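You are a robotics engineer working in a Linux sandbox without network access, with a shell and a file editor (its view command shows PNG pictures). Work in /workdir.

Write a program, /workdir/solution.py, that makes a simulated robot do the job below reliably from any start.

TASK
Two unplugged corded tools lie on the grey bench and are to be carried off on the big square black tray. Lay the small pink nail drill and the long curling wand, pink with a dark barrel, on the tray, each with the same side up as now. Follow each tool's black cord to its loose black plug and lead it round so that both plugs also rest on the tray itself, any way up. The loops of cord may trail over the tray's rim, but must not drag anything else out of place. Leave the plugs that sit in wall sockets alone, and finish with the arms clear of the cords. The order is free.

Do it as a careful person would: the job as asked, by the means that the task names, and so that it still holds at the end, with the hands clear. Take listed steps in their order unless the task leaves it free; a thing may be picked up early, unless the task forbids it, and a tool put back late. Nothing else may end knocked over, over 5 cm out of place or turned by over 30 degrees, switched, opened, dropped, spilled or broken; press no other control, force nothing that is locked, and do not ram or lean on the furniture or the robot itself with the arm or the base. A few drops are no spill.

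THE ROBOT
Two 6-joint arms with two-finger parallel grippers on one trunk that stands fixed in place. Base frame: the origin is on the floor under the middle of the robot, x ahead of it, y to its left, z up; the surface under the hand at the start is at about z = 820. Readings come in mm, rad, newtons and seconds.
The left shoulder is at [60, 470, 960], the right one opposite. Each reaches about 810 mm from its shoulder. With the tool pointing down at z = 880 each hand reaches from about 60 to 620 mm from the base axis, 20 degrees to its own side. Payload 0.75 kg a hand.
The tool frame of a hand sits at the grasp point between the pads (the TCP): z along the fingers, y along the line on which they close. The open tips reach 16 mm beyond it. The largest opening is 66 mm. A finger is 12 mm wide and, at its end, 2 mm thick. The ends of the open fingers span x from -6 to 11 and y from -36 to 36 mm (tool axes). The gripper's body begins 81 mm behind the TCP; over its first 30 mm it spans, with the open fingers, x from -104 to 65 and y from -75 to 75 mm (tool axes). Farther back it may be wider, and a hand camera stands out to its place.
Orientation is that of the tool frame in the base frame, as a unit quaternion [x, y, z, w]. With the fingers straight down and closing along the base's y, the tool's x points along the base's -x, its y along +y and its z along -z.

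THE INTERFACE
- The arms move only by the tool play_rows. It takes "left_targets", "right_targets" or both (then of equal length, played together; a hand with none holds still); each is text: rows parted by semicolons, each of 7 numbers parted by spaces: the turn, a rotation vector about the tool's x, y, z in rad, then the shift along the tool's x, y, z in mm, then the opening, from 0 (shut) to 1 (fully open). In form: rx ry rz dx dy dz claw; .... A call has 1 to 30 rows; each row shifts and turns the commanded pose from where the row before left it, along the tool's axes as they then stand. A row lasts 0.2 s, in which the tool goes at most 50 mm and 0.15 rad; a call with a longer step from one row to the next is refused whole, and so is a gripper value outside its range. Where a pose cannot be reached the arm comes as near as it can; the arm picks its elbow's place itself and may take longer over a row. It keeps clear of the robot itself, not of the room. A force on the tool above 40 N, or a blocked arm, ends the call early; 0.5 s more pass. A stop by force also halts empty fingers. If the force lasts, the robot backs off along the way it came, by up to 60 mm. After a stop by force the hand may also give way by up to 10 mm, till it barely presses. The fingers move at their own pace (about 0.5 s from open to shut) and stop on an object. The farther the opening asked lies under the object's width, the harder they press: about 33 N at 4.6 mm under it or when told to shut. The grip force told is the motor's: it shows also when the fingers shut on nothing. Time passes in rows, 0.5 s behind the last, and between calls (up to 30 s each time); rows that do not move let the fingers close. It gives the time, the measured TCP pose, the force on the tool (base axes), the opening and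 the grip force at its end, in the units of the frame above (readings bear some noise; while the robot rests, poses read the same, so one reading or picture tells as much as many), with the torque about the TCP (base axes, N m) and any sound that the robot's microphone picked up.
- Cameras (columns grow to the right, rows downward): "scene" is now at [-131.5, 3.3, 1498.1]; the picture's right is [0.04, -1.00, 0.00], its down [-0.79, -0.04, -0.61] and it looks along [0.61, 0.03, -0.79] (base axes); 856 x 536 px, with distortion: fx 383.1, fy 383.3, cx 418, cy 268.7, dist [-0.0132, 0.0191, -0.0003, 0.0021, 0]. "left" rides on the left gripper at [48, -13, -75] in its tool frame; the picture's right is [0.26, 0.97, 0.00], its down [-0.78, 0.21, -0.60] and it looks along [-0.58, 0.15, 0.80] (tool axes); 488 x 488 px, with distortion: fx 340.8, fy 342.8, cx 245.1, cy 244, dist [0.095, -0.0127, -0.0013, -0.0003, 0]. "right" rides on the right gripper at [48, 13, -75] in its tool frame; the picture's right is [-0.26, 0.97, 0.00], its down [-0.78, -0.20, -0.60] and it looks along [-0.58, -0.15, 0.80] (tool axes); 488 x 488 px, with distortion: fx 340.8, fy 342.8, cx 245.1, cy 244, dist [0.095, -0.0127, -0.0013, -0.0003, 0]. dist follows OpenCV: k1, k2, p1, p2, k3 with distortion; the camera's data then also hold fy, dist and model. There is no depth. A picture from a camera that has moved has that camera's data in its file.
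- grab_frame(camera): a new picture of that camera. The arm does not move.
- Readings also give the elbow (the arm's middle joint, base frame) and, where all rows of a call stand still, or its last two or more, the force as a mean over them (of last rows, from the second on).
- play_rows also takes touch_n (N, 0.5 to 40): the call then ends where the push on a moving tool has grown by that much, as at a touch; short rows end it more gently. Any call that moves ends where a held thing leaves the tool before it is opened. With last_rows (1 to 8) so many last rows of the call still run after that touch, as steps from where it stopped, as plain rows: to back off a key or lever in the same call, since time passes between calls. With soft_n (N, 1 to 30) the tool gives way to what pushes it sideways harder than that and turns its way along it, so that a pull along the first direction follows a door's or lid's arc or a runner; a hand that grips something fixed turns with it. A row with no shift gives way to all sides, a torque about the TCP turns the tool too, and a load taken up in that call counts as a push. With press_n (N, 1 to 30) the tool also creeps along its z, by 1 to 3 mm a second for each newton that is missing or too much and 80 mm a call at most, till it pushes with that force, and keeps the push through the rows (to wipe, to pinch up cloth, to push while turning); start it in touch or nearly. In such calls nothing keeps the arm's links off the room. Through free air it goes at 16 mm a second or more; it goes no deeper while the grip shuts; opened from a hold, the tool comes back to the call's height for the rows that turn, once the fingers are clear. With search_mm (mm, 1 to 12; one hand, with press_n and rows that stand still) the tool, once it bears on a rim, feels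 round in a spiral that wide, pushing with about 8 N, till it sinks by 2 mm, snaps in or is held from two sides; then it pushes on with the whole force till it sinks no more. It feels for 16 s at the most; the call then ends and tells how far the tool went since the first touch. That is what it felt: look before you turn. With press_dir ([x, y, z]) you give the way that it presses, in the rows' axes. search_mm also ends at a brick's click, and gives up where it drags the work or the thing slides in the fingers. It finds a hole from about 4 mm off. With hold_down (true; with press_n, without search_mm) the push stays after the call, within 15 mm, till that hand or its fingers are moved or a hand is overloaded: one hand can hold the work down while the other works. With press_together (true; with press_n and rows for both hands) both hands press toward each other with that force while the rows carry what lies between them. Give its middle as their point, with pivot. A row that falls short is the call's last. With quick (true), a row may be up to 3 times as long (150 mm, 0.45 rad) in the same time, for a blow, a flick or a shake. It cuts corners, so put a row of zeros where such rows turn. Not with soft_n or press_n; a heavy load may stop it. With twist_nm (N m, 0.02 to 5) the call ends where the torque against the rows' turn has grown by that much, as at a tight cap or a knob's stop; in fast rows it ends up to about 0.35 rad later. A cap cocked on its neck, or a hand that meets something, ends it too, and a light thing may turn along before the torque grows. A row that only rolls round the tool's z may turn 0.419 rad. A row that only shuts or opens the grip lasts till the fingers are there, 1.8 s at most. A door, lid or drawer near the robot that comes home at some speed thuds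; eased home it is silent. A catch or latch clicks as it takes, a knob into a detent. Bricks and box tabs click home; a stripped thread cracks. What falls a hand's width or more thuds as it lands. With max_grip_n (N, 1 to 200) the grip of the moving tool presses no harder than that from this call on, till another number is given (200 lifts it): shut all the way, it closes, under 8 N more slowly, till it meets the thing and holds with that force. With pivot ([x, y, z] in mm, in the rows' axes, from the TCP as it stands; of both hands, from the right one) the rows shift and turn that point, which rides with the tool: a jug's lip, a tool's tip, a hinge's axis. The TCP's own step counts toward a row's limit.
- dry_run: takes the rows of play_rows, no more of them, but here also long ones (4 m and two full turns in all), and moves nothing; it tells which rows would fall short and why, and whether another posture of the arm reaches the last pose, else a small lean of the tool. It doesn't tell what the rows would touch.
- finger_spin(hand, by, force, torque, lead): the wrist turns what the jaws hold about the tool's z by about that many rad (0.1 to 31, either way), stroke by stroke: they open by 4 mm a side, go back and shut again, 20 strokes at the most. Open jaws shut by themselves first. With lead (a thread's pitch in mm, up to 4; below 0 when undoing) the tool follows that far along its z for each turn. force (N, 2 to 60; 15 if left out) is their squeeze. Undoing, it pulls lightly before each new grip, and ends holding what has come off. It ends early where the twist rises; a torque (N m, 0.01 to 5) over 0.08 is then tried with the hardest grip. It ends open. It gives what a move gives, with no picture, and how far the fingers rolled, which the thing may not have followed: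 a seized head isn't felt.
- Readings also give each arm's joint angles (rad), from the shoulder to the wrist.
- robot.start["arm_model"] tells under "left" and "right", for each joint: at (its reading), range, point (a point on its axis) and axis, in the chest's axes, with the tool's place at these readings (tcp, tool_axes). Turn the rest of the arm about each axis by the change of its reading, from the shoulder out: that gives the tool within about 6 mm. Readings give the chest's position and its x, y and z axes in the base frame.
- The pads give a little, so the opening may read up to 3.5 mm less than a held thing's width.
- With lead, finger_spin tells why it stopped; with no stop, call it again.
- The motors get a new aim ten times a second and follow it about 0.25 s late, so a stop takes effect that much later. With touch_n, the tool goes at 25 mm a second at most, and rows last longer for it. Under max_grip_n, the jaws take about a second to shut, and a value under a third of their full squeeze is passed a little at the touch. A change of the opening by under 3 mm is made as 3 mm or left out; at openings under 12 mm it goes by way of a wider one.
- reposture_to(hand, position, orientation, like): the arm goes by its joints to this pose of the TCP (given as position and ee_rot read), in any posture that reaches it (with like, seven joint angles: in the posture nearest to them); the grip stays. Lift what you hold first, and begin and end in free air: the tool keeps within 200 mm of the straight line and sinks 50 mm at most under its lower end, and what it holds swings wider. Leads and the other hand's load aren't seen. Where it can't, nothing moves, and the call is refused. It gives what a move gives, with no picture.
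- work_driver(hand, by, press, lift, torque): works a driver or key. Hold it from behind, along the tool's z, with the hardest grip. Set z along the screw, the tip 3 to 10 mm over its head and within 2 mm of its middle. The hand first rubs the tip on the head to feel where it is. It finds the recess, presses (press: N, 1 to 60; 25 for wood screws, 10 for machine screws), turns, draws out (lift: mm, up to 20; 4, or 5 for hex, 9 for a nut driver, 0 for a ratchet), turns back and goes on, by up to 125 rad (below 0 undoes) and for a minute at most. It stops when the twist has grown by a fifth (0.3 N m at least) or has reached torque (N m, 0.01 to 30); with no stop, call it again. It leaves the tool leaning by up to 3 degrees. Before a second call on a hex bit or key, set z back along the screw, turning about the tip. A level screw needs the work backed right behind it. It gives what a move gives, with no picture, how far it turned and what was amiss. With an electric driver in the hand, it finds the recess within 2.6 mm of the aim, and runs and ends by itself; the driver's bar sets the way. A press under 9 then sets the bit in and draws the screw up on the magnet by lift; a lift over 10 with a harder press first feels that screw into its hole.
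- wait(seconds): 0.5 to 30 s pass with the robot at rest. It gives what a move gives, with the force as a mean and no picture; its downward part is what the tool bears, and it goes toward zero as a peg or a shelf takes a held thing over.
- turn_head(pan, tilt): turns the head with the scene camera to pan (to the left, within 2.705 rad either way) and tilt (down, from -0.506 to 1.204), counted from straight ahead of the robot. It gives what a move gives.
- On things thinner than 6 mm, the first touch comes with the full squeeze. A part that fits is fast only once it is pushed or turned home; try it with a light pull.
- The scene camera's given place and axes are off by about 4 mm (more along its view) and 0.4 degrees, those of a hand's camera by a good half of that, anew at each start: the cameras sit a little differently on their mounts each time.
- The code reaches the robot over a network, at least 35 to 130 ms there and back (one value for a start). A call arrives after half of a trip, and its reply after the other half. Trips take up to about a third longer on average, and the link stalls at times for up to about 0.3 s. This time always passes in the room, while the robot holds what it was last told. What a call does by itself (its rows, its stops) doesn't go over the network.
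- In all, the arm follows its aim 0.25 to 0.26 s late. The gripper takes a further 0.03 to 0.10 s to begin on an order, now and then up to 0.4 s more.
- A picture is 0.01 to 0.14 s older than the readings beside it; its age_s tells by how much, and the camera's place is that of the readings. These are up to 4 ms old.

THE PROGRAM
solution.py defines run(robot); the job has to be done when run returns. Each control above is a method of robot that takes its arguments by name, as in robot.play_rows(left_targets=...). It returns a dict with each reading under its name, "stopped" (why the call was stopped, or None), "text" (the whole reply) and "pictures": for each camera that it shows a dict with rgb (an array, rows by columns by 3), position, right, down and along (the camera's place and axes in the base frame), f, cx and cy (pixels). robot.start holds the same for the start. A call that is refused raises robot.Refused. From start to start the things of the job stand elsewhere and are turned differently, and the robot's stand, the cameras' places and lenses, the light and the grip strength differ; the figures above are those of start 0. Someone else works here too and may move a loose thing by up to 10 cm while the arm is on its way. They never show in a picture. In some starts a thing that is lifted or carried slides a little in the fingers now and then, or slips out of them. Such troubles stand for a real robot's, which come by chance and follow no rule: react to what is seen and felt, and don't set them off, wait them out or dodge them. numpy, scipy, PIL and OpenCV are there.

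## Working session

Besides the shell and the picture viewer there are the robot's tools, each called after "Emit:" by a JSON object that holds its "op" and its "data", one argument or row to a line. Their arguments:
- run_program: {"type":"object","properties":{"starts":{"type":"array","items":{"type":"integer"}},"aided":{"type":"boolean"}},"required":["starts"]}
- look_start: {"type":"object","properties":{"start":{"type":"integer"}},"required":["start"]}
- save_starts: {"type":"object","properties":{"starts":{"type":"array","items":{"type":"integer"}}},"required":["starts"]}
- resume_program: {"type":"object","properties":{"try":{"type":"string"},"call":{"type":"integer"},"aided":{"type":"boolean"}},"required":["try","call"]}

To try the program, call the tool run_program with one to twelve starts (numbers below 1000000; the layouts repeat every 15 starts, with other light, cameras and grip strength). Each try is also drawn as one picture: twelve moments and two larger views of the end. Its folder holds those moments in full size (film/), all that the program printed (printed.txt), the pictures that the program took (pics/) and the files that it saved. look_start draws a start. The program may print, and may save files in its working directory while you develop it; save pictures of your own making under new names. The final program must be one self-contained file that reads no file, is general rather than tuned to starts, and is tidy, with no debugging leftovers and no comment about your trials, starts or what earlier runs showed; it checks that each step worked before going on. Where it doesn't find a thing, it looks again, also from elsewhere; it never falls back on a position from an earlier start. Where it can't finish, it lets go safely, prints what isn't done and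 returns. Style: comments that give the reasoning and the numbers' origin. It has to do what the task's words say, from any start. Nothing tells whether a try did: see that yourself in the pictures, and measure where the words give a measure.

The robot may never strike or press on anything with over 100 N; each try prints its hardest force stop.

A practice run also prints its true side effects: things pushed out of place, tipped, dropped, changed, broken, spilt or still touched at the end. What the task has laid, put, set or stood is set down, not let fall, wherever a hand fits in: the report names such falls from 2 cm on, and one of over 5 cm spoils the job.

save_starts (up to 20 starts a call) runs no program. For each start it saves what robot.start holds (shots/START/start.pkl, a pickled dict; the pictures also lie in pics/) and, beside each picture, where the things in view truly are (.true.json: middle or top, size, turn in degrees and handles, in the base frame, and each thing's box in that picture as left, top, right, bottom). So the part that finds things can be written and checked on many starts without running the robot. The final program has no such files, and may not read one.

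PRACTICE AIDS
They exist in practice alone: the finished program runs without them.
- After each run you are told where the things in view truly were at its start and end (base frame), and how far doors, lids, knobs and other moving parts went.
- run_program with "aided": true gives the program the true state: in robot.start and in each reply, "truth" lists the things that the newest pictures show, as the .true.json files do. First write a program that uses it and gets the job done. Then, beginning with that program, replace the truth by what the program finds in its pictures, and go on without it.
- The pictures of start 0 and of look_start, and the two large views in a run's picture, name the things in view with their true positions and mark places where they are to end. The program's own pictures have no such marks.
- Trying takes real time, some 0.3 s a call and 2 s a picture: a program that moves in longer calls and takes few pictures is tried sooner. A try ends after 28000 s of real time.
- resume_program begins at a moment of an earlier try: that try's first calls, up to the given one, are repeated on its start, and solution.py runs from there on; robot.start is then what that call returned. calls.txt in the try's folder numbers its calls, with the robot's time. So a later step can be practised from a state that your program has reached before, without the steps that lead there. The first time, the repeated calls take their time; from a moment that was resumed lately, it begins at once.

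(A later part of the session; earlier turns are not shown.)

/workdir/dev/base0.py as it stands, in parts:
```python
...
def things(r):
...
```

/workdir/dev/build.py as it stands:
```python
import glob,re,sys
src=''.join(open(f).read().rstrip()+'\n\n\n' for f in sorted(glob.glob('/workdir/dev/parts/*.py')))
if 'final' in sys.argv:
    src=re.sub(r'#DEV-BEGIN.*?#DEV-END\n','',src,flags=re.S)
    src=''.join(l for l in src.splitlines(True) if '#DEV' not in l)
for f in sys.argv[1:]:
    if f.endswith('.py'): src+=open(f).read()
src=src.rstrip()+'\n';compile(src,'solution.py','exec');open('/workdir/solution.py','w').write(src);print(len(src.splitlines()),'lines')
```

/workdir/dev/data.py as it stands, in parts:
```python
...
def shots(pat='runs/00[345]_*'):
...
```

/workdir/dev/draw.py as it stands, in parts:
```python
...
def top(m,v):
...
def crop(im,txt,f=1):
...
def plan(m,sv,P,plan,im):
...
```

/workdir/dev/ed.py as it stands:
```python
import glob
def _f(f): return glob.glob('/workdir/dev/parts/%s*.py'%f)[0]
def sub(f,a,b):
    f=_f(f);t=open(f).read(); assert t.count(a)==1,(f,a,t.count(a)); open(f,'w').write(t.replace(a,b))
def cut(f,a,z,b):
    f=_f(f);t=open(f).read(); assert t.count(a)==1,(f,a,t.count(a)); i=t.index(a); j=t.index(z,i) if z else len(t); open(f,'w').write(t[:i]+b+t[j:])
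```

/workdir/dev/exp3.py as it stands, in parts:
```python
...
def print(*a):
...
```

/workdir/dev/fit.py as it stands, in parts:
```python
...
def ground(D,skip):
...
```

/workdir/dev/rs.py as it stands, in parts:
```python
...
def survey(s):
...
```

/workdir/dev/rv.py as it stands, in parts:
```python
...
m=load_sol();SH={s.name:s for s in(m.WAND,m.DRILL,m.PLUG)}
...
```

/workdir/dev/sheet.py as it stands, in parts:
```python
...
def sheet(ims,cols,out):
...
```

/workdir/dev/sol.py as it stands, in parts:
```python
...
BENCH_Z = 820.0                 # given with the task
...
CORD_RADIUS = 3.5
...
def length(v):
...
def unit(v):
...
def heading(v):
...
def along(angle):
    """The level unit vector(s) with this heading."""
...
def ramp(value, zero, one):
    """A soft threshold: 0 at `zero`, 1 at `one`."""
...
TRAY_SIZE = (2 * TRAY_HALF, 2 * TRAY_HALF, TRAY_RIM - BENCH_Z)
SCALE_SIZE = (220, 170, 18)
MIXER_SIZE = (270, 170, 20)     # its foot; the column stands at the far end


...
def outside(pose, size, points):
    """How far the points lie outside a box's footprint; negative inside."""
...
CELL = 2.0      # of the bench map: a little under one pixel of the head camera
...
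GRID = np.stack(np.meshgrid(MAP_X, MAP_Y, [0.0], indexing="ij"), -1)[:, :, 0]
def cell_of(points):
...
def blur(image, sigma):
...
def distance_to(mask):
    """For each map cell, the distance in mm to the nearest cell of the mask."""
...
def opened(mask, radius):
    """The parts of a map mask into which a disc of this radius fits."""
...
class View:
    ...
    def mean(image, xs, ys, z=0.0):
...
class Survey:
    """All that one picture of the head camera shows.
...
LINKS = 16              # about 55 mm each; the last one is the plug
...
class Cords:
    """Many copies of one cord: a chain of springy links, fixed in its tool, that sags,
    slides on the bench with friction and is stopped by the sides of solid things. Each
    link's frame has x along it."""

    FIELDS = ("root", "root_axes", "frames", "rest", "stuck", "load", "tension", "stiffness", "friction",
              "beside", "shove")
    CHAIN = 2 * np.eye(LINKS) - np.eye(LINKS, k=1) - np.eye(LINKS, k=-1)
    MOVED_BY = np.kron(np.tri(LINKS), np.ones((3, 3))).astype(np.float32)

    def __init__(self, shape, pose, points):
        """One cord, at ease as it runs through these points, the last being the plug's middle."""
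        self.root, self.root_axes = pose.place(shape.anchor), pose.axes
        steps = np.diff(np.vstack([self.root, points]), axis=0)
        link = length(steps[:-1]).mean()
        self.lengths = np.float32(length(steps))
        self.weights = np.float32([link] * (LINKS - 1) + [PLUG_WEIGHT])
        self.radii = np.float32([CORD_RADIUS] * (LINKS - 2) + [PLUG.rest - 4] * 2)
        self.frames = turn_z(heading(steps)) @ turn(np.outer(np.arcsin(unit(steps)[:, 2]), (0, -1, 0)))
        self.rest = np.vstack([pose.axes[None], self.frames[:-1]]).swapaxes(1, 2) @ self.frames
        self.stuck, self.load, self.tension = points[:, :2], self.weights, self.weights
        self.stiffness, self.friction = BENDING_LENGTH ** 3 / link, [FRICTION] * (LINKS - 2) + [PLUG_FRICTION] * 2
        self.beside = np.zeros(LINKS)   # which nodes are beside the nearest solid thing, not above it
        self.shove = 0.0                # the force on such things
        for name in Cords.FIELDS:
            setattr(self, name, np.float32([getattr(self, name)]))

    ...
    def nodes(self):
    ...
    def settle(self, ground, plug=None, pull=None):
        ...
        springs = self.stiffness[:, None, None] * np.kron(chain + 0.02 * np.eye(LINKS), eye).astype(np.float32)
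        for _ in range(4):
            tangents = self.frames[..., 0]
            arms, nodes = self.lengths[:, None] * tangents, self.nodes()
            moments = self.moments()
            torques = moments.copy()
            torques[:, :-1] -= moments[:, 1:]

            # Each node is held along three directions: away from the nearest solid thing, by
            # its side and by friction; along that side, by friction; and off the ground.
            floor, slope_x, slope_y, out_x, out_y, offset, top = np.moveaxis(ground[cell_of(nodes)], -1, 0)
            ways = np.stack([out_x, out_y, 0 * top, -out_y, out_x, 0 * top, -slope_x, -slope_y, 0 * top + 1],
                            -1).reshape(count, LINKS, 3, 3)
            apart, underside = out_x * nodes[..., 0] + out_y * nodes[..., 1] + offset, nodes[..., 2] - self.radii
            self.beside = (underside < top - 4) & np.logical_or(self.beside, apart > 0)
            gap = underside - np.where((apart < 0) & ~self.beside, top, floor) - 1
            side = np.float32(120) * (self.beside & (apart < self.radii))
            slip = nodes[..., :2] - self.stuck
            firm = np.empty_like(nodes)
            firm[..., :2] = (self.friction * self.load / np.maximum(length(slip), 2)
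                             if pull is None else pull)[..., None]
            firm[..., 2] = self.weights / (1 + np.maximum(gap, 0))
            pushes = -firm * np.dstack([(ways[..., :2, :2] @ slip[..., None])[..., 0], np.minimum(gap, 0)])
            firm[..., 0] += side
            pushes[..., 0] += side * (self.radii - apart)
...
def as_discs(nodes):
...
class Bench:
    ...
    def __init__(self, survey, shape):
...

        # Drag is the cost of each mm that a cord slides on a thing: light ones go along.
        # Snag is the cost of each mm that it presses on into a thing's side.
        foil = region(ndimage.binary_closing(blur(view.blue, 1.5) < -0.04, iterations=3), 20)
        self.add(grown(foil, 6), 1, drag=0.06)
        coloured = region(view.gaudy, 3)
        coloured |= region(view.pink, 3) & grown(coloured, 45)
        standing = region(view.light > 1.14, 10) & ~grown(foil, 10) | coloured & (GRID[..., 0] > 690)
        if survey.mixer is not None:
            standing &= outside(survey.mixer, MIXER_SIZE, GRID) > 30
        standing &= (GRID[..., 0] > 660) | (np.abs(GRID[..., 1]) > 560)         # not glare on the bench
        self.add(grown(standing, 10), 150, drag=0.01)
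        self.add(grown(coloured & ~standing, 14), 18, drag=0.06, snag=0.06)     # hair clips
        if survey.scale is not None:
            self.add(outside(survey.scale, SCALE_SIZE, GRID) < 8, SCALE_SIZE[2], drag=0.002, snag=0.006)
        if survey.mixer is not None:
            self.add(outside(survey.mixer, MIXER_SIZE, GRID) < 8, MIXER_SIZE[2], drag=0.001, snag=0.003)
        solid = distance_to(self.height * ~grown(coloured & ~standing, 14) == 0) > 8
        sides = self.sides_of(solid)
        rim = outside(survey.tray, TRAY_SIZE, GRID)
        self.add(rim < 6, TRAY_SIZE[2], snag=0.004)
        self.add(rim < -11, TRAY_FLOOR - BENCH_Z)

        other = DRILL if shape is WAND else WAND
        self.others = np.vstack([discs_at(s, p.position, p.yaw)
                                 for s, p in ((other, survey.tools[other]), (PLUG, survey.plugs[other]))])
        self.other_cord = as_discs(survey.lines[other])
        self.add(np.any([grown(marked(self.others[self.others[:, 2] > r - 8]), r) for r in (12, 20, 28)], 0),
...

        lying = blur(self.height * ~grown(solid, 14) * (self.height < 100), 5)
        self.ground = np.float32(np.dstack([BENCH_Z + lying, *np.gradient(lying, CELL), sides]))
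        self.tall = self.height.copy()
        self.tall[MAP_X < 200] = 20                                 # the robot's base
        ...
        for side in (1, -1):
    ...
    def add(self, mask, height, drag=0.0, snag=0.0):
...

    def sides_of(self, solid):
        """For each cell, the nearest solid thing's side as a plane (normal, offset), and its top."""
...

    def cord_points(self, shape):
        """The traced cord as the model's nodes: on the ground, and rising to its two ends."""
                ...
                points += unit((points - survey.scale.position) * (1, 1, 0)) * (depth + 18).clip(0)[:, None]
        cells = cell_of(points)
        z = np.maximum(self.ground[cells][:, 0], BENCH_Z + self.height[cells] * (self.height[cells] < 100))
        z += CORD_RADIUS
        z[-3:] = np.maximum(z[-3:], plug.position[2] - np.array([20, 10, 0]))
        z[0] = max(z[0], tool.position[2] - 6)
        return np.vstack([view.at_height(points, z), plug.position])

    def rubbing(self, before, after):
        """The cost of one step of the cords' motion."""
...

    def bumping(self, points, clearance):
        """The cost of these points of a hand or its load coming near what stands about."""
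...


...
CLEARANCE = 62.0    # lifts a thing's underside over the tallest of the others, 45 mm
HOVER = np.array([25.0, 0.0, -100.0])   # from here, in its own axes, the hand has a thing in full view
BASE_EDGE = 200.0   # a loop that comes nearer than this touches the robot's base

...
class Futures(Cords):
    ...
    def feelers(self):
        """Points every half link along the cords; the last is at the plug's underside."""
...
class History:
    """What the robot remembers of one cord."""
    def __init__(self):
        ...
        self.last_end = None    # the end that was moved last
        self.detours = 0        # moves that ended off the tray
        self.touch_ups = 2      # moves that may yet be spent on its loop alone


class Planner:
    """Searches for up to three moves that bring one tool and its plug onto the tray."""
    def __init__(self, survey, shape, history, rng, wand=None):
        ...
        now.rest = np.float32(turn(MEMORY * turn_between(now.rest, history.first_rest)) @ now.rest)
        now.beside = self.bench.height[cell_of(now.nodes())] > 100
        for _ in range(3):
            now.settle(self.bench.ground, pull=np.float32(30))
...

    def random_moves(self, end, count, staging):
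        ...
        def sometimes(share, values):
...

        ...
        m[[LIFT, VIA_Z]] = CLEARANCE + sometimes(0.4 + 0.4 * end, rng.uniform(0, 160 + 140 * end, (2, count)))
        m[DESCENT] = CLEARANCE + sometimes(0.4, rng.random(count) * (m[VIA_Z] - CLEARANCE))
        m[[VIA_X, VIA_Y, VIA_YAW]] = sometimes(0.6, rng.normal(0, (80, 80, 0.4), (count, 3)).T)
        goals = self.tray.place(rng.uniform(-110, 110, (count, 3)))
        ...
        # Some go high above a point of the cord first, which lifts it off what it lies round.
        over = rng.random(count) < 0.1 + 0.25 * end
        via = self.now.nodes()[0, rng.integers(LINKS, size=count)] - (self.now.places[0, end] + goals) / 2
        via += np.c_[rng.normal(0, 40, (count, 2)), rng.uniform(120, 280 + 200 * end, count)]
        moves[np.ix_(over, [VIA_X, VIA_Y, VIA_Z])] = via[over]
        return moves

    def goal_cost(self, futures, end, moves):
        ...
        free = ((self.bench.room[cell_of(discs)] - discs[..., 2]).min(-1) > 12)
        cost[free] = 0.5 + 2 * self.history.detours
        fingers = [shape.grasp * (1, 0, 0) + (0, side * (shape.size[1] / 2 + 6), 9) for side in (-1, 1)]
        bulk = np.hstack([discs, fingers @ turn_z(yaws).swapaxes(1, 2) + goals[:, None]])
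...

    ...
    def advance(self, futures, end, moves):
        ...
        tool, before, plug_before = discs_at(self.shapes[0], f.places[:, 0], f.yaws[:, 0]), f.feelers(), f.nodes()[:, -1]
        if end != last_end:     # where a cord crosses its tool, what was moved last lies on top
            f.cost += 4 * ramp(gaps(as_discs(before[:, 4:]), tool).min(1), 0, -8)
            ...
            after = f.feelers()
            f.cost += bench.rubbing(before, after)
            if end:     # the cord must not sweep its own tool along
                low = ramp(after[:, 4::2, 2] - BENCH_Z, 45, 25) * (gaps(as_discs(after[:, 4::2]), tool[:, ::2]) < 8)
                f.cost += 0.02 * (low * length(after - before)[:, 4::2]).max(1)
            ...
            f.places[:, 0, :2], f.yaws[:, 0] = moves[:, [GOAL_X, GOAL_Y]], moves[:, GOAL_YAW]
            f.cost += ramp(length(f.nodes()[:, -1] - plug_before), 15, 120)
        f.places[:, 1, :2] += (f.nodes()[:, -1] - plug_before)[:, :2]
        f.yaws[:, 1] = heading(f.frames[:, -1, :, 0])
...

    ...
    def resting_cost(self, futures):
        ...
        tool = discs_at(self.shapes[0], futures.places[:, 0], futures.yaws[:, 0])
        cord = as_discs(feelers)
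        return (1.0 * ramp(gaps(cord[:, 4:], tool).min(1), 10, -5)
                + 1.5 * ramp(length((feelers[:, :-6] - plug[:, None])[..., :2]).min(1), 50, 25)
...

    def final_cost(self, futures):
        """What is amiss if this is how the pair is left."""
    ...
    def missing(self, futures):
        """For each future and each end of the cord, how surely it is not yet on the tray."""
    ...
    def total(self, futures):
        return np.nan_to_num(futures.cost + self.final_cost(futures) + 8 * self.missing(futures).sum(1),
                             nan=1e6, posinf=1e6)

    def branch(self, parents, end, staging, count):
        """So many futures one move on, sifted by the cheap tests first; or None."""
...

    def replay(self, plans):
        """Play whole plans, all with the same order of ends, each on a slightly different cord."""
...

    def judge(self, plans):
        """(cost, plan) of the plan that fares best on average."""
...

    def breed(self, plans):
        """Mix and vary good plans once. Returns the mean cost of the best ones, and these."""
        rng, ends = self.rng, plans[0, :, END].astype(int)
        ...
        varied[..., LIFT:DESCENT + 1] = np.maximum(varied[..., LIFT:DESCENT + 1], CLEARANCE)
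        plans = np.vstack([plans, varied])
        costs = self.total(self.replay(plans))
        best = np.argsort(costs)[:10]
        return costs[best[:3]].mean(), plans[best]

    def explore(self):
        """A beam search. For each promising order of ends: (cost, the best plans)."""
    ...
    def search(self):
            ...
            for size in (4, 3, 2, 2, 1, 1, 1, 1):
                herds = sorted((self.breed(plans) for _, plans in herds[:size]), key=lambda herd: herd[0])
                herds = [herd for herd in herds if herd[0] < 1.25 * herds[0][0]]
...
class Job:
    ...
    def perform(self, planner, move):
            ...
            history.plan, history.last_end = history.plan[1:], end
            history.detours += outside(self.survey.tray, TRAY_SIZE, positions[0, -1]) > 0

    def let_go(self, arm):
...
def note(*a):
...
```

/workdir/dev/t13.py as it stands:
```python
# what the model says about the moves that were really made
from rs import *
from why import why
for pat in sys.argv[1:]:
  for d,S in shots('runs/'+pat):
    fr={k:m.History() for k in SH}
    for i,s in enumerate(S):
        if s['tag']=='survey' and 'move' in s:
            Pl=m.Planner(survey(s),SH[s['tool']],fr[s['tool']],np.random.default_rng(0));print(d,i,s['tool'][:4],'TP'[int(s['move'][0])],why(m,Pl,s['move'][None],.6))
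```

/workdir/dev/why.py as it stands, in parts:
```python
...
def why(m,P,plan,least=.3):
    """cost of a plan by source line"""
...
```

View /workdir/view/a.png

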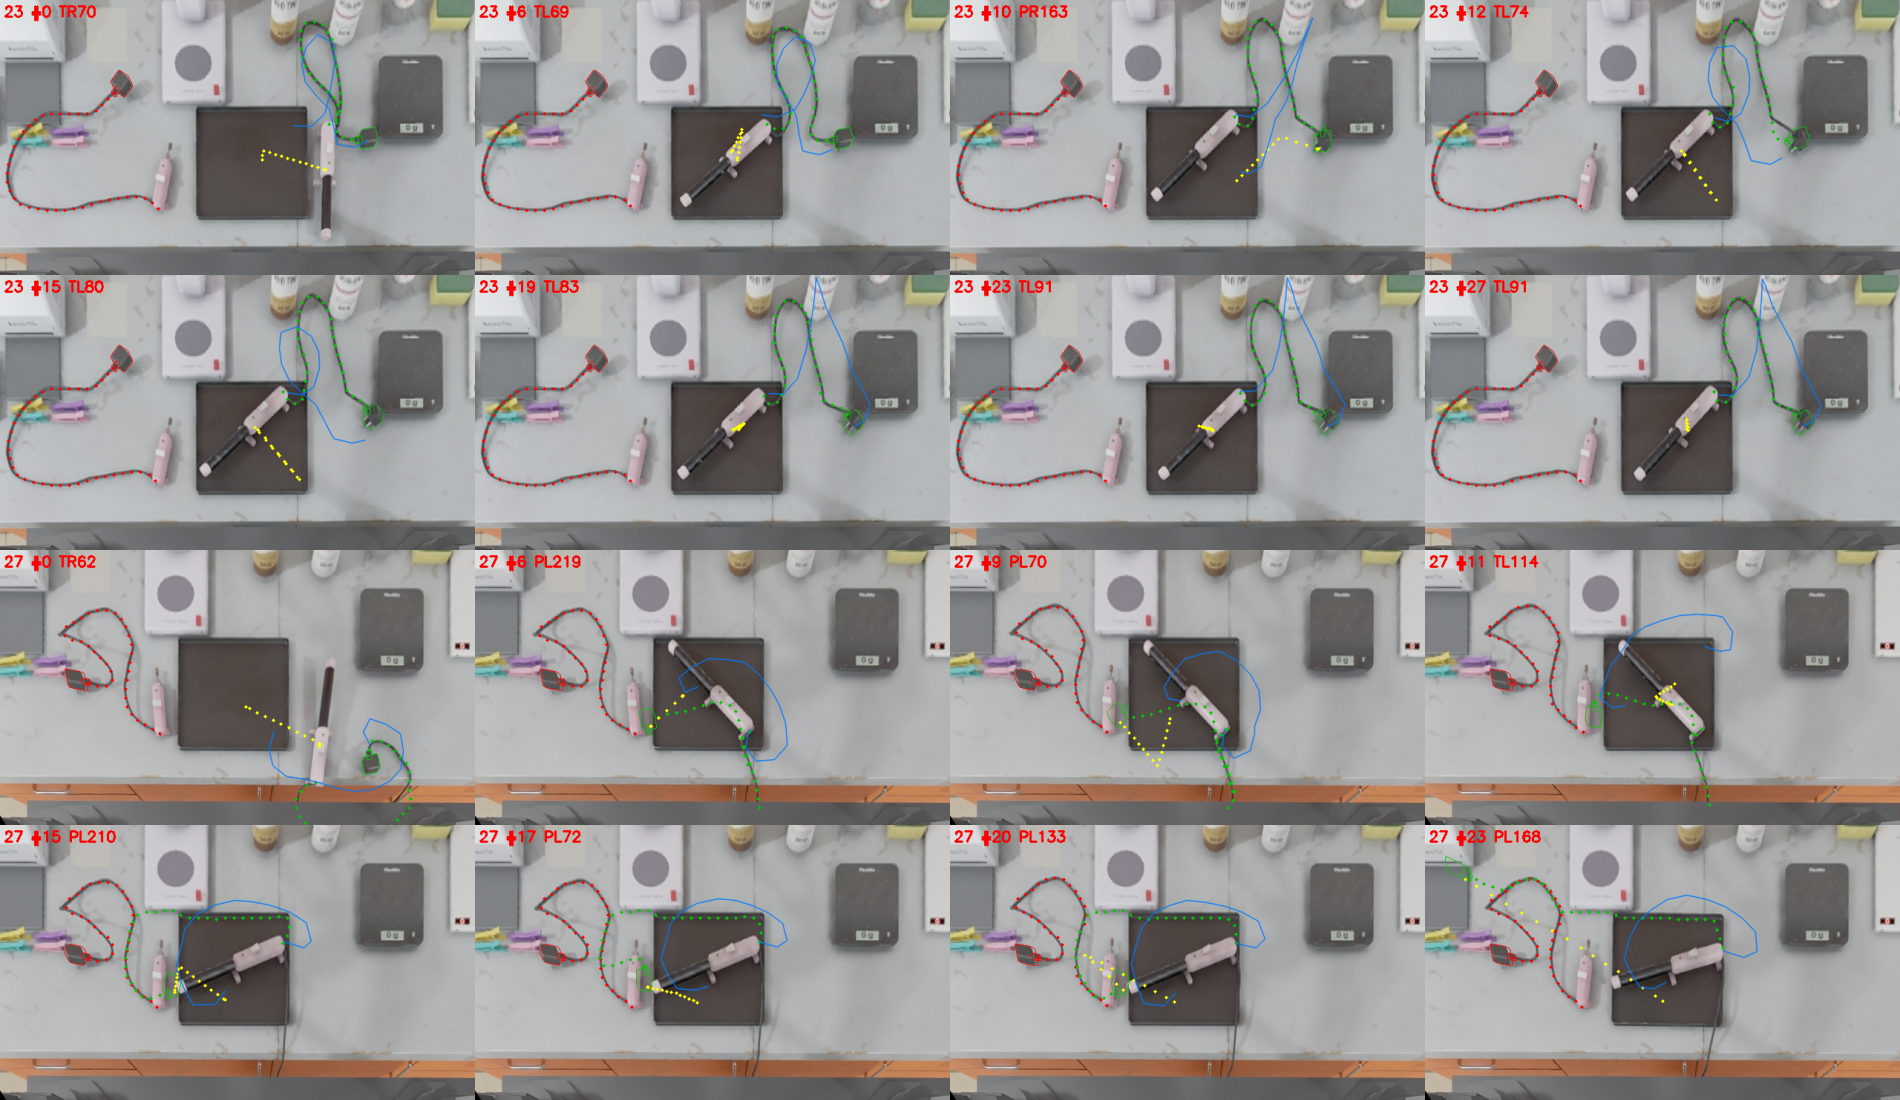

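```bash
cd /workdir/dev && cat > e1.py <<'E'
from ed import *
sub('60','''is stopped by the sides of solid things. Each
    link's frame''','''catches under the scale's plate. Each
    link's frame''')
cut('60','''        self.beside = np.zeros(LINKS)''','''        for name in Cords.FIELDS''','''        self.beside = np.zeros(LINKS)   # which nodes are beside the scale, not above it
        self.shove = 0.0                # the force on the scale
''')
cut('60','''            # Each node is held along three''','''            side = np.float32(120)''','''            # Each node is held along three directions: away from the scale, by its side and by
            # friction; along that side, by friction; and off the ground.
            floor, slope_x, slope_y, out_x, out_y, offset = np.moveaxis(ground[cell_of(nodes)], -1, 0)
            ways = np.stack([out_x, out_y, 0 * floor, -out_y, out_x, 0 * floor,
                             -slope_x, -slope_y, 0 * floor + 1], -1).reshape(count, LINKS, 3, 3)
            apart, underside = out_x * nodes[..., 0] + out_y * nodes[..., 1] + offset, nodes[..., 2] - self.radii
            # The plate overhangs, so a node that has come against the side can't slip off upward.
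            low = underside < (BENCH_Z + SCALE_TOP) / 2
            self.beside = np.where(self.beside, low | (apart < 10), low & (apart > 0))
            gap = underside - np.where((apart < 0) & ~self.beside, SCALE_TOP, floor) - 1
''')
sub('10','''SCALE_SIZE = (220, 170, 18)
''','''SCALE_SIZE = (220, 170, 18)
SCALE_TOP = BENCH_Z + SCALE_SIZE[2]
''')
cut('70','''        if survey.scale is not None:
            self.add(''','''        rim = outside''','''        if survey.mixer is not None:
            self.add(outside(survey.mixer, MIXER_SIZE, GRID) < 8, MIXER_SIZE[2], drag=0.001, snag=0.02)
''')
cut('70','''        lying = blur(''','''        self.tall = self''','''        # For each cell: the ground's height and slope, and the scale's nearest side as a plane.
        lying = blur(self.height * (self.height < 100), 5)
        self.off_scale = GRID[..., 0] + 1e3
        if survey.scale is not None:
            plate = opened(outside(survey.scale, SCALE_SIZE, GRID) < 0, 25)
            self.off_scale = blur(distance_to(plate) - distance_to(~plate), 2)
            self.add(self.off_scale < 8, SCALE_SIZE[2], drag=0.002, snag=0.01)
        self.outward = along(heading(np.dstack(np.gradient(self.off_scale))))
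        self.ground = np.float32(np.dstack([BENCH_Z + lying, *np.gradient(lying, CELL), self.outward[..., :2],
                                            self.off_scale - (self.outward * GRID).sum(-1)]))
''')
cut('70','''    def sides_of(''','''    def cord_points(''','')
cut('70','''        if survey.scale is not None:
            # A cord that only skirts''','''        z[-3:] =''','''        cells = cell_of(points)
        depth = -self.off_scale[cells]
        z = self.ground[cells][:, 0] + CORD_RADIUS
        if depth.max() < 25:    # a cord that only skirts the scale lies beside or behind it
            points += self.outward[cells] * (depth + 6).clip(0)[:, None]
        else:
            z += SCALE_SIZE[2] * ramp(depth, -70, -10)
''')
sub('75','''        now.beside = self.bench.height[cell_of(now.nodes())] > 100
''','')
sub('75','rng.normal(0, 40, (count, 2)), rng.uniform(120, 280 + 200 * end, count)','rng.normal(0, 60, (count, 2)), rng.uniform(120, 380 + 100 * end, count)')
sub('75','over = rng.random(count) < 0.1 + 0.25 * end','over = rng.random(count) < 0.25 + 0.1 * end')
sub('75','''            f.cost += ramp(length(f.nodes()[:, -1] - plug_before), 15, 120)
''','''            # Near the bench's edge, a plug that is dragged may fall. The model has no loops
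            # that hang over that edge; they pull on the plug far sooner.
            dragged = ramp(length(f.nodes()[:, -1] - plug_before), 10, 100)
            f.cost += dragged + 8 * ramp(plug_before[:, 0] - self.front_edge, 200, 40) * np.maximum(dragged, hanging)
''')
sub('75','''        if end != last_end:''','''        hanging = before[..., 0].min(1) < self.front_edge - 20
        if end != last_end:''')
sub('75','''        self.detours = 0        # moves that ended off the tray
''','''        self.detours = 0        # moves that brought nothing onto the tray
''')
sub('75','''        cost[free] = 0.5 + 2 * self.history.detours
''','''        cost[free] = 0.0
        cost += (0.8 + 2.5 * self.history.detours) * (free | self.done[end])
''')
sub('90','''            history.detours += outside(self.survey.tray, TRAY_SIZE, positions[0, -1]) > 0
''','''            history.detours += planner.done[end] or outside(planner.tray, TRAY_SIZE, positions[0, -1]) > 0
''')
E
python e1.py && python build.py; python t13.py 009_start18 009_start29 | grep curl | cut -c1-260;  time N=1 WHY=1 python t5.py 3 14 12 0; for s in 15 23 27; do grep -h pairs ../runs/009_start$s/log.txt | cut -d, -f1 | cut -c9- | xargs; done
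```

```text
1786 lines
009_start18 0 curl T 25.5 miss [0. 1.] 0 hand:((roll / limits[0]) ** 2).sum(1) *=1.1; 0 adva:((0.002 if end else 0.008) * (posi=1.1; 0 adva:bench.rubbing(before, after)=0.6; 0 adva:2 * ramp(f.shove, 400, 2400)      =12.0; 0 rele:(futures.energy() / 5e4) ** 2=1
009_start18 6 curl P 53.7 miss [0.   0.74] 0 adva:((0.002 if end else 0.008) * (posi=0.8; 0 adva:2 * ramp(f.shove, 400, 2400)      =29.8; 0 adva:0.2 * ramp(length(f.moments()[:, 1=9.0; 0 rele:2 * ramp(length(moments[:, -1]), 2=1.2; 0 rele:(futures.energy() / 5
009_start18 14 curl T 11.7 miss [0. 1.] 0 goal:(0.8 + 2.5 * self.history.detours)=0.8
009_start18 18 curl P 17.5 miss [0. 0.] 0 adva:((0.002 if end else 0.008) * (posi=0.7; 0 adva:2 * ramp(f.shove, 400, 2400)      =14.0; 0 rele:(futures.energy() / 5e4) ** 2=1.2
009_start18 20 curl P 15.5 miss [0. 0.] 0 adva:((0.002 if end else 0.008) * (posi=0.6; 0 adva:2 * ramp(f.shove, 400, 2400)      =12.1; 0 rele:(futures.energy() / 5e4) ** 2=1.2
009_start29 0 curl T 16.3 miss [0. 1.] 0 hand:strain(moves[:, SIDE, None], posit=0.7; 0 hand:((roll / limits[0]) ** 2).sum(1) *=1.1; 0 adva:((0.002 if end else 0.008) * (posi=1.3; 0 adva:bench.rubbing(before, after)=2.0; 0 adva:2 * ramp(f.shove, 400, 2400)    
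009_start29 6 curl P 10.6 miss [0. 0.] 0 adva:((0.002 if end else 0.008) * (posi=0.7; 0 adva:bench.rubbing(before, after)=0.6; 0 adva:2 * ramp(f.shove, 400, 2400)      =6.6; 0 rele:(futures.energy() / 5e4) ** 2=1.1
009_start29 9 curl P 30.0 miss [0. 0.] 0 adva:((0.002 if end else 0.008) * (posi=0.7; 0 adva:2 * ramp(f.shove, 400, 2400)      =22.7; 0 adva:0.2 * ramp(length(f.moments()[:, 1=4.1
009_start29 11 curl P 21.8 miss [0. 0.] 0 adva:((0.002 if end else 0.008) * (posi=0.7; 0 adva:2 * ramp(f.shove, 400, 2400)      =18.3; 0 adva:0.2 * ramp(length(f.moments()[:, 1=0.7
0
  5.2 TR72 PR98  5.21 [(4.6, [0, 1])] 29s
     5.2 miss [0. 0.] 
12
  7.6 PR205 TR69 PR98  7.55 [(7.7, [1, 0, 1])] 7.55 [(7.5, [1, 0, 1])] 62s
     7.6 miss [0. 0.] 0 goal:(0.8 + 2.5 * self.history.detours)=0.8; 0 adva:((0.002 if end else 0.008) * (posi=0.5; 0 adva:0.1 * ramp(after[..., 0].min(1), B=0.9; 2 hand:strain(moves[:, SIDE, None], posit=0.5
3
  9.5 TR281 PR237  11.90 [(11.1, [0, 1])] 9.47 [(9.6, [0, 1])] 9.47 [(10.2, [0, 1])] 112s
     9.4 miss [0. 0.] 0 hand:strain(moves[:, SIDE, None], posit=0.6; 0 hand:((roll / limits[0]) ** 2).sum(1) *=1.8; 0 adva:((0.002 if end else 0.008) * (posi=2.1; 0 rele:(futures.energy() / 5e4) ** 2=0.5; 1 adva:((0.002 if end else 0.008) * (posi=0.7; 1 adva:bench.rubbing(before, after)=0.5
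14
  9.8 TR63 PR289  10.92 [(9.4, [1, 0])] 10.23 [(9.0, [0, 1])] 9.78 [(8.7, [0, 1])] 105s
     9.4 miss [0. 0.] 0 hand:strain(moves[:, SIDE, None], posit=0.5; 0 hand:((roll / limits[0]) ** 2).sum(1) *=1.1; 0 adva:bench.rubbing(before, after)=2.1; 1 adva:((0.002 if end else 0.008) * (posi=0.9; 1 adva:bench.rubbing(before, after)=0.9; 1 rele:(futures.energy() / 5e4) ** 2=0.8
-23.4 -23.4 -20.8 -27.4 -23.3
-32.4 -29.8 -25.7 -30.3 -28.6 -23.9 -26.3 -26.2 -27.9 -26.5 -28.9 -29.2 -29.0 -28.1 -28.4 -29.4 -30.7 -28.6 -28.4
-25.4 -7.6 -14.1 -21.3 -11.6 -19.9 -19.5 -5.1 -7.5 -8.1 -6.7 -4.0 -24.0 6.2 -1.7 -11.4 -3.8 -1.7 -0.3
real	3m38.318s
user	5m11.811s
sys	0m18.600s
```

View /workdir/view/a.png

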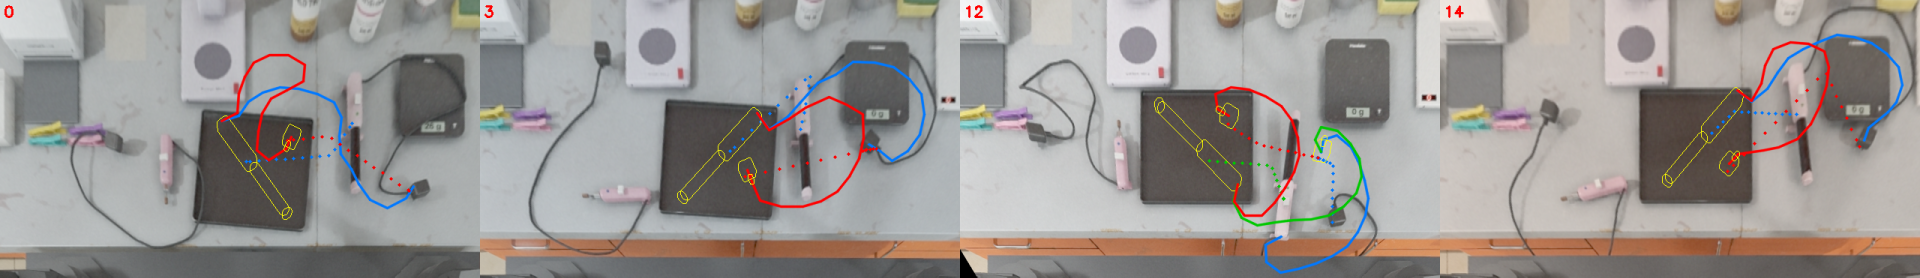

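```bash
cd /workdir/dev && cat > e1.py <<'E'
from ed import *
sub('70','''    def bumping(''','''    def nearing(self, before, after):
        """The cost of a low stretch of cord closing in on the scale sideways, as if to slip under it."""
        cells = cell_of(after)
        outward, tangents = self.outward[cells], unit(np.gradient(after, axis=1))
        closing = (((before - after) * outward).sum(-1) - 0.3).clip(0) * (1 - (tangents * outward).sum(-1) ** 2)
        return 0.15 * (closing * ramp(self.off_scale[cells], 50, 15) * ramp(after[..., 2] - SCALE_TOP, 1, -8)).max(-1)

    def bumping(''')
sub('70','drag=0.002, snag=0.01)','drag=0.002)')
sub('75','''            f.cost += bench.rubbing(before, after)
''','''            f.cost += bench.rubbing(before, after)
            f.cost += bench.nearing(before, after)
''')
E
python e1.py && python build.py;  time N=1 WHY=1 python t5.py 3 14 10 11
```

```text
1794 lines
3
  13.5 TR185 PR257  13.48 [(12.1, [0, 1])] 13.48 [(12.4, [0, 1])] 13.48 [(12.8, [1, 0])] 88s
     13.5 miss [0. 0.] 0 hand:strain(moves[:, SIDE, None], posit=0.7; 0 hand:((roll / limits[0]) ** 2).sum(1) *=1.2; 0 adva:((0.002 if end else 0.008) * (posi=1.3; 0 adva:bench.nearing(before, after)=3.2; 0 adva:2 * ramp(f.shove, 400, 2400)      =0.8; 0 rele:(futures.energy() / 5e4) ** 2=0.8; 1 adva:((0.002 if end else 0.008) * (posi=0.7; 1 adva:2 * ramp(f.shove, 400, 2400)      =0.9
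10
  9.2 TR94 PR88  9.22 [(8.8, [0, 1])] 9.22 [(8.2, [0, 1])] 9.22 [(9.0, [0, 1])] 101s
     9.0 miss [0. 0.] 0 hand:strain(moves[:, SIDE, None], posit=0.5; 0 hand:((roll / limits[0]) ** 2).sum(1) *=3.6; 0 rele:(futures.energy() / 5e4) ** 2=0.6
11
  9.2 TR64 PR76  9.46 [(9.2, [0, 1])] 9.22 [(9.0, [0, 1])] 9.22 [(9.1, [0, 1])] 84s
     9.2 miss [0. 0.] 0 hand:strain(moves[:, SIDE, None], posit=0.6; 0 adva:4 * ramp(gaps(as_discs(before[:, 4=4.0; 9 fina:0.05 * inside.sum(1)=0.5
14
  13.4 PR291 TR72  15.53 [(13.8, [1, 0])] 13.38 [(12.6, [1, 0])] 13.38 [(13.5, [1, 0])] 105s
     13.1 miss [0. 0.] 0 adva:((0.002 if end else 0.008) * (posi=0.9; 0 adva:bench.rubbing(before, after)=1.9; 0 adva:bench.nearing(before, after)=3.3; 0 adva:0.02 * (low * length(after - befor=0.7; 0 rest:rest=0.6; 1 hand:((roll / limits[0]) ** 2).sum(1) *=1.2
real	3m41.101s
user	6m17.891s
sys	0m23.221s
```

View /workdir/view/a.png

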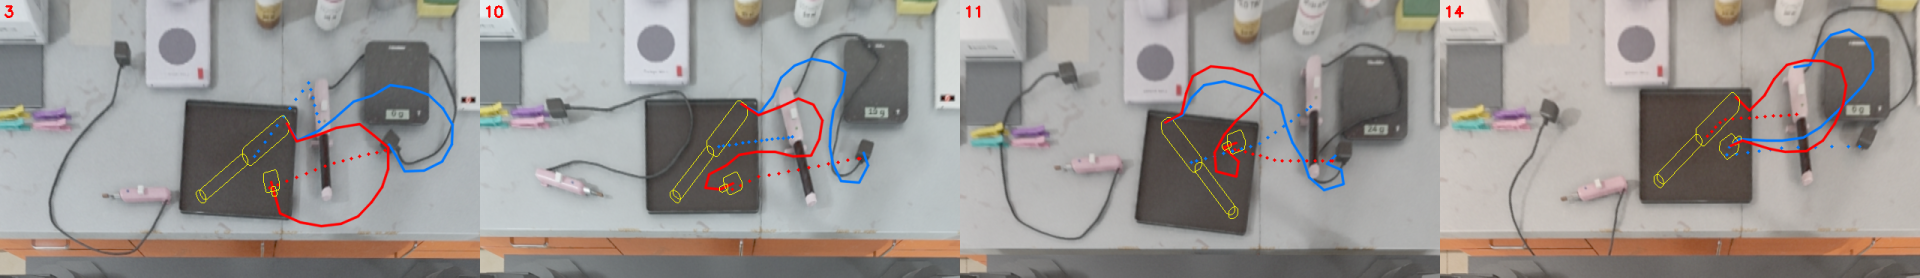

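```bash
cd /workdir/dev && cat > e1.py <<'E'
from ed import *
sub('75','''        m[DESCENT] = CLEARANCE + sometimes(0.4, rng.random(count) * (m[VIA_Z] - CLEARANCE))
''','')
sub('75','''via[over]
''','''via[over]
        m[DESCENT] = CLEARANCE + sometimes(0.5, rng.random(count) * (m[VIA_Z] - CLEARANCE))
''')
sub('75','380 + 100 * end','400 + 200 * end')
sub('75','''    def breed(self, plans):
        """Mix and vary good plans once. Returns the mean cost of the best ones, and these."""''','''    def breed(self, plans, measure):
        """Mix and vary good plans once. Returns the mean cost of the best ones, and these."""''')
sub('75','''        costs = self.total(self.replay(plans))
        best =''','''        costs = np.nan_to_num(measure(self.replay(plans)), nan=1e6, posinf=1e6)
        best =''')
sub('75','self.breed(plans) for','self.breed(plans, self.total) for')
sub('75','''    def branch(self''','''    def promise(self, futures):
        """Like total(), for plans that are still to be continued."""
        return futures.cost + 0.3 * self.final_cost(futures) + 2 * self.missing(futures).sum(1)

    def branch(self''')
E
python e1.py && python build.py; cat > t12.py <<'E'
from rs import *
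import draw
from why import why
from sheet import sheet
from multiprocessing import Pool
def job(a):
    d,s=a;sv=m.Survey(s['pic']);Pl=m.Planner(sv,m.WAND,m.History(),np.random.default_rng(0));ims=[];txt=d+'\n'
    def lasso(f):
        n=f.nodes();c=m.cell_of(n);return f.cost+(f.beside*m.ramp(Pl.bench.off_scale[c],120,60)*m.ramp((Pl.bench.outward[c]*m.unit(n-sv.tray.position)).sum(-1),0,.5)).sum(1)
    for end,st in((1,0),(1,1),(0,0),(0,1)):
        f=Pl.branch(Pl.now,end,st,800);c=lasso(f);H=f.moves[np.argsort(c)[:10]];txt+=' %s'%np.sort(c)[[0,3,10,30]]
        for g in range(10): c,H=Pl.breed(H,lasso);txt+=' %.1f'%c
        txt+=' %s\n   %s\n'%(H[0,0,10:].round(),why(m,Pl,H[0],.5)[18:]);im=draw.top(m,sv.view);draw.plan(m,sv,Pl,H[0],im);ims.append(draw.crop(im,d[9:],.75))
    print(txt);return ims
J=[(d,S[0]) for d,S in shots('runs/00[45]_*') if d[9:] in sys.argv[1:]]
sheet(sum(Pool(2).map(job,J,1),[]),4,'../view/a.png')
E
time python t12.py 3 14
```

```text
1798 lines
005_start3
 [ 8.87 10.49 12.38 18.76] 9.2 9.2 8.5 7.9 7.6 7.6 7.2 6.7 6.0 6.2 [  62.  362.  346.  182. -132.    0.]
   0 adva:((0.002 if end else 0.008) * (posi=1.1; 0 adva:bench.nearing(before, after)=1.2; 0 rele:(futures.energy() / 5e4) ** 2=1.2; 9 fina:0.5 * trespass.sum(1) + 2.5 * tres=4.0
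 [ 8.84  9.39 10.19 11.81] 8.6 7.9 7.9 7.1 6.3 6.3 6.0 5.8 6.0 5.8 [  90.  432.  462.  224. -161.    0.]
   0 adva:((0.002 if end else 0.008) * (posi=1.5; 0 adva:bench.nearing(before, after)=2.3; 0 adva:2 * ramp(f.shove, 400, 2400)      =2.5; 0 adva:0.02 * (low * length(after - befor=1.0; 0 rele:(futures.energy() / 5e4) ** 2=3.0; 0 rest:rest=1.0; 9 fina:0.5 * trespass.sum(1) + 2.5 * tres=3.6
 [13.13 14.25 15.2  17.1 ] 13.0 12.2 11.8 11.8 11.2 11.2 11.0 10.8 11.0 10.9 [ 107.  152.   65. -104. -382.   -1.]
   0 goal:np.where(margin > 0, 5 * ramp(marg=0.6; 0 hand:strain(moves[:, SIDE, None], posit=0.6; 0 hand:((roll / limits[0]) ** 2).sum(1) *=0.6; 0 adva:((0.002 if end else 0.008) * (posi=1.2; 0 adva:bench.rubbing(before, after)=3.6; 0 adva:bench.nearing(before, after)=4.0
 [ 9.6   9.87 11.21 12.38] 8.6 8.6 8.6 7.7 7.9 6.9 6.7 6.5 6.8 6.3 [ 62. 114.  77. 101. -40.  -0.]
   0 goal:(0.8 + 2.5 * self.history.detours)=0.8; 0 adva:((0.002 if end else 0.008) * (posi=0.6; 0 adva:bench.rubbing(before, after)=1.2; 0 adva:bench.nearing(before, after)=7.1; 0 adva:2 * ramp(f.shove, 400, 2400)      =12.3; 0 rele:(futures.energy() / 5e4) ** 2=1.2

real	1m2.603s
user	1m52.128s
sys	0m9.276s
```

View /workdir/view/a.png

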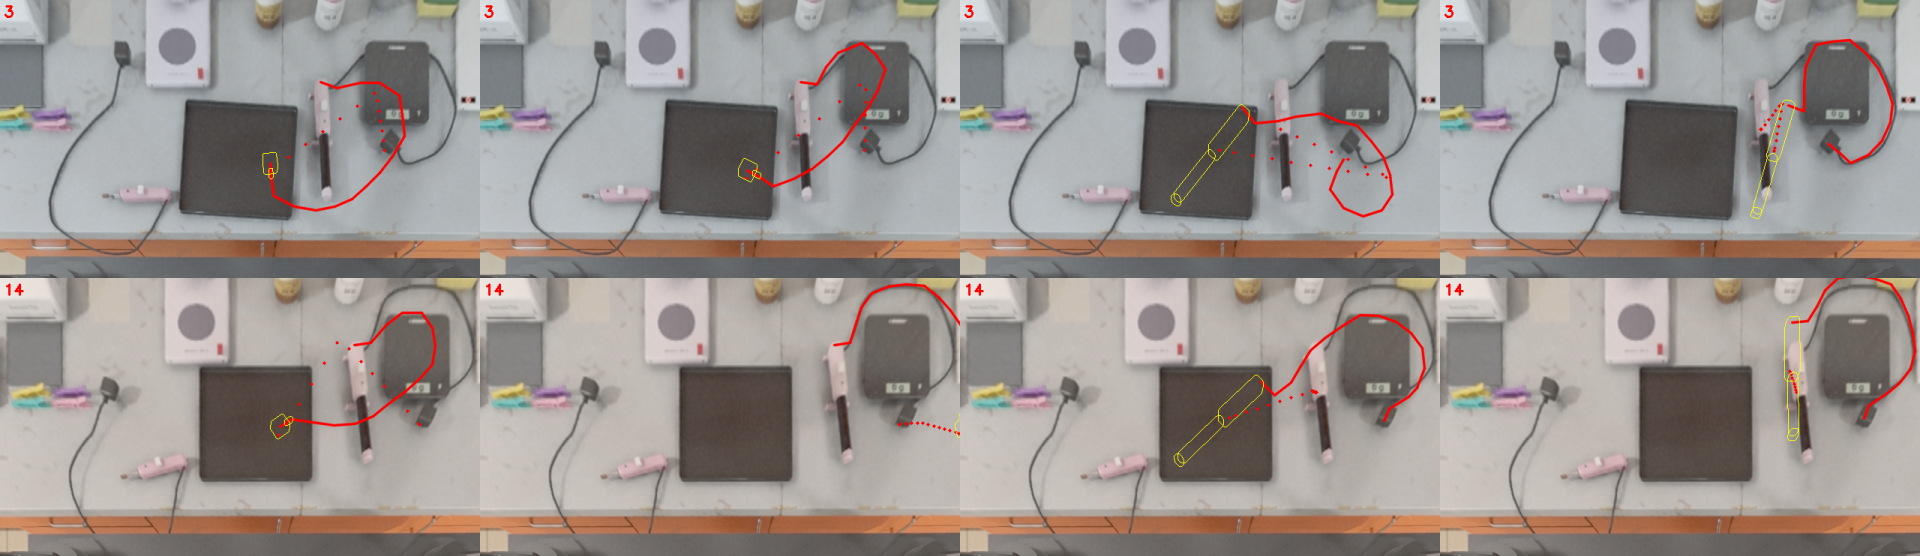

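```bash
cd /workdir/dev && cat > e1.py <<'E'
from ed import *
cut('75','''    def judge(''','''    def breed(''','')
cut('75','''        plans = np.vstack([plans, varied])
''','''    def explore(''','''        plans = np.vstack([plans, self.judge(varied, measure, 1)[1]])
        return self.judge(plans, measure, 3)

''')
sub('75','''        """Mix and vary good plans once. Returns the mean cost of the best ones, and these."""''','''        """Mix and vary good plans once, and judge the outcome."""''')
sub('75','''    def breed(''','''    def judge(self, plans, measure, repeats):
        """The least cost, as a mean over so many cords, and the eight best plans in order."""
        costs = np.nan_to_num(measure(self.replay(np.repeat(plans, repeats, 0))), nan=HOPELESS)
        costs = np.minimum(costs, HOPELESS).reshape(-1, repeats).mean(1)
        return costs.min(), plans[np.argsort(costs)[:8]]

    def breed(''')
sub('75','''BASE_EDGE = 200.0 ''','''HOPELESS = 60.0     # no plan that costs as much is tried
BASE_EDGE = 200.0 ''')
sub('75','''        return np.nan_to_num(futures.cost + self.final_cost(futures) + 8 * self.missing(futures).sum(1),
                             nan=1e6, posinf=1e6)''','''        return futures.cost + self.final_cost(futures) + 8 * self.missing(futures).sum(1)''')
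cut('75','''    def explore(''','','''    def explore(self, effort):
        """A beam search. For each promising order of ends: (cost, the best plans)."""
        found, level, bound = [], [self.now], HOPELESS
        for _ in range(3):
            children = []
            for parents in level:
                order = parents.moves[0, :, END].tolist()
                lacking = self.missing(parents).min(0) > 0.9
                for end, staging in ((0, False), (1, False), (0, True), (1, True)):
                    left = lacking[1 - end] + int(staging)
                    if (len(order) + 1 + left > 3 or parents.cost.min() + 1.4 * (1 + left) > bound
                            or staging and (end in order or not lacking[end])):
                        continue
                    futures = self.branch(parents, end, staging, effort * (110 if lacking[end] else 60))
                    if futures is None:
                        continue
                    measure = self.promise if left else self.total
                    cost, plans = self.judge(futures.moves[np.argsort(measure(futures))[:12]], measure, 2)
                    if not left:
                        found.append((cost, plans))
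                        bound = min(bound, cost)
                    elif not order:     # a first move that is hard to get right is worth refining
                        better = plans
                        for _ in range(4 * (effort - 1)):
                            better = self.breed(better, measure)[1]
                        plans = np.vstack([plans, better])
                    children.append(self.replay(plans))
            level = sorted(children, key=lambda f: (self.missing(f).min(0) > 0.9).sum())
        return found

    def search(self):
        """(cost, moves) of the best plan found; no moves if the pair is best left as it is.
        The riskier the best plan so far, the longer the search goes on."""
        def ranked(entries):
            return sorted(entries, key=lambda entry: entry[0])

        best = (self.total(self.now)[0] if self.done.all() else HOPELESS, [()])
        kept = [(0.0, self.history.plan[None])] if len(self.history.plan) else []
        for effort in (1, 2, 3):
            herds = kept + ranked(self.explore(effort))[:3]
            for size in np.repeat((4, 3, 2, 1, 1), (effort + 2) // 2):
                herds = ranked(self.breed(plans, self.total) for _, plans in herds[:size])
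                herds = [herd for herd in herds if herd[0] < 1.3 * herds[0][0]]
            kept = ranked(self.judge(plans, self.total, 10) for _, plans in herds)[:1]
            best = ranked([best] + kept)[0]
            note("  attempt", [(round(float(c), 1), p[0, :, END].astype(int).tolist()) for c, p in kept])  #DEV
            if best[0] < 2.5 * (~self.done).sum() + 2 * effort:
                break
        return best[0], best[1][0]
''')
sub('75','''        cord = as_discs(feelers)
        return (1.0 *''','''        cord, cells = as_discs(feelers), cell_of(feelers)
        lasso = (ramp(feelers[..., 2], SCALE_TOP + 5, SCALE_TOP - 5) * ramp(self.bench.off_scale[cells], 160, 100)
                 * ramp((self.bench.outward[cells] * unit(feelers - self.tray.position)).sum(-1), 0.2, 0.6))
        return (0.4 * np.minimum(lasso.sum(1), 10)
                + 1.0 *''')
E
python e1.py && python build.py;  time N=1 WHY=1 python t5.py 3 14
```

```text
1807 lines
14
  15.2 TR182 PR256  [(21.3, [0, 1])] [(15.5, [0, 1])] [(15.2, [0, 1])] 244s
     14.4 miss [0. 0.] 0 hand:((roll / limits[0]) ** 2).sum(1) *=0.6; 0 adva:((0.002 if end else 0.008) * (posi=1.2; 0 adva:bench.rubbing(before, after)=4.6; 0 adva:bench.nearing(before, after)=1.1; 0 adva:2 * ramp(f.shove, 400, 2400)      =0.6; 0 rele:(futures.energy() / 5e4) ** 2=0.6; 0 adva:dragged + 8 * ramp(plug_before[:, =1.0; 1 adva:((0.002 if end else 0.008) * (posi=0.7; 1 adva:bench.nearing(before, after)=0.5
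3
  10.3 PR433 TR76  [(18.8, [0, 1])] [(13.2, [1, 0])] [(10.3, [1, 0])] 275s
     10.7 miss [0. 0.] 0 adva:((0.002 if end else 0.008) * (posi=1.4; 0 adva:bench.nearing(before, after)=1.5; 0 adva:2 * ramp(f.shove, 400, 2400)      =0.8; 0 rele:(futures.energy() / 5e4) ** 2=1.0; 1 hand:((roll / limits[0]) ** 2).sum(1) *=1.4
real	4m42.160s
user	8m15.668s
sys	0m27.328s
```

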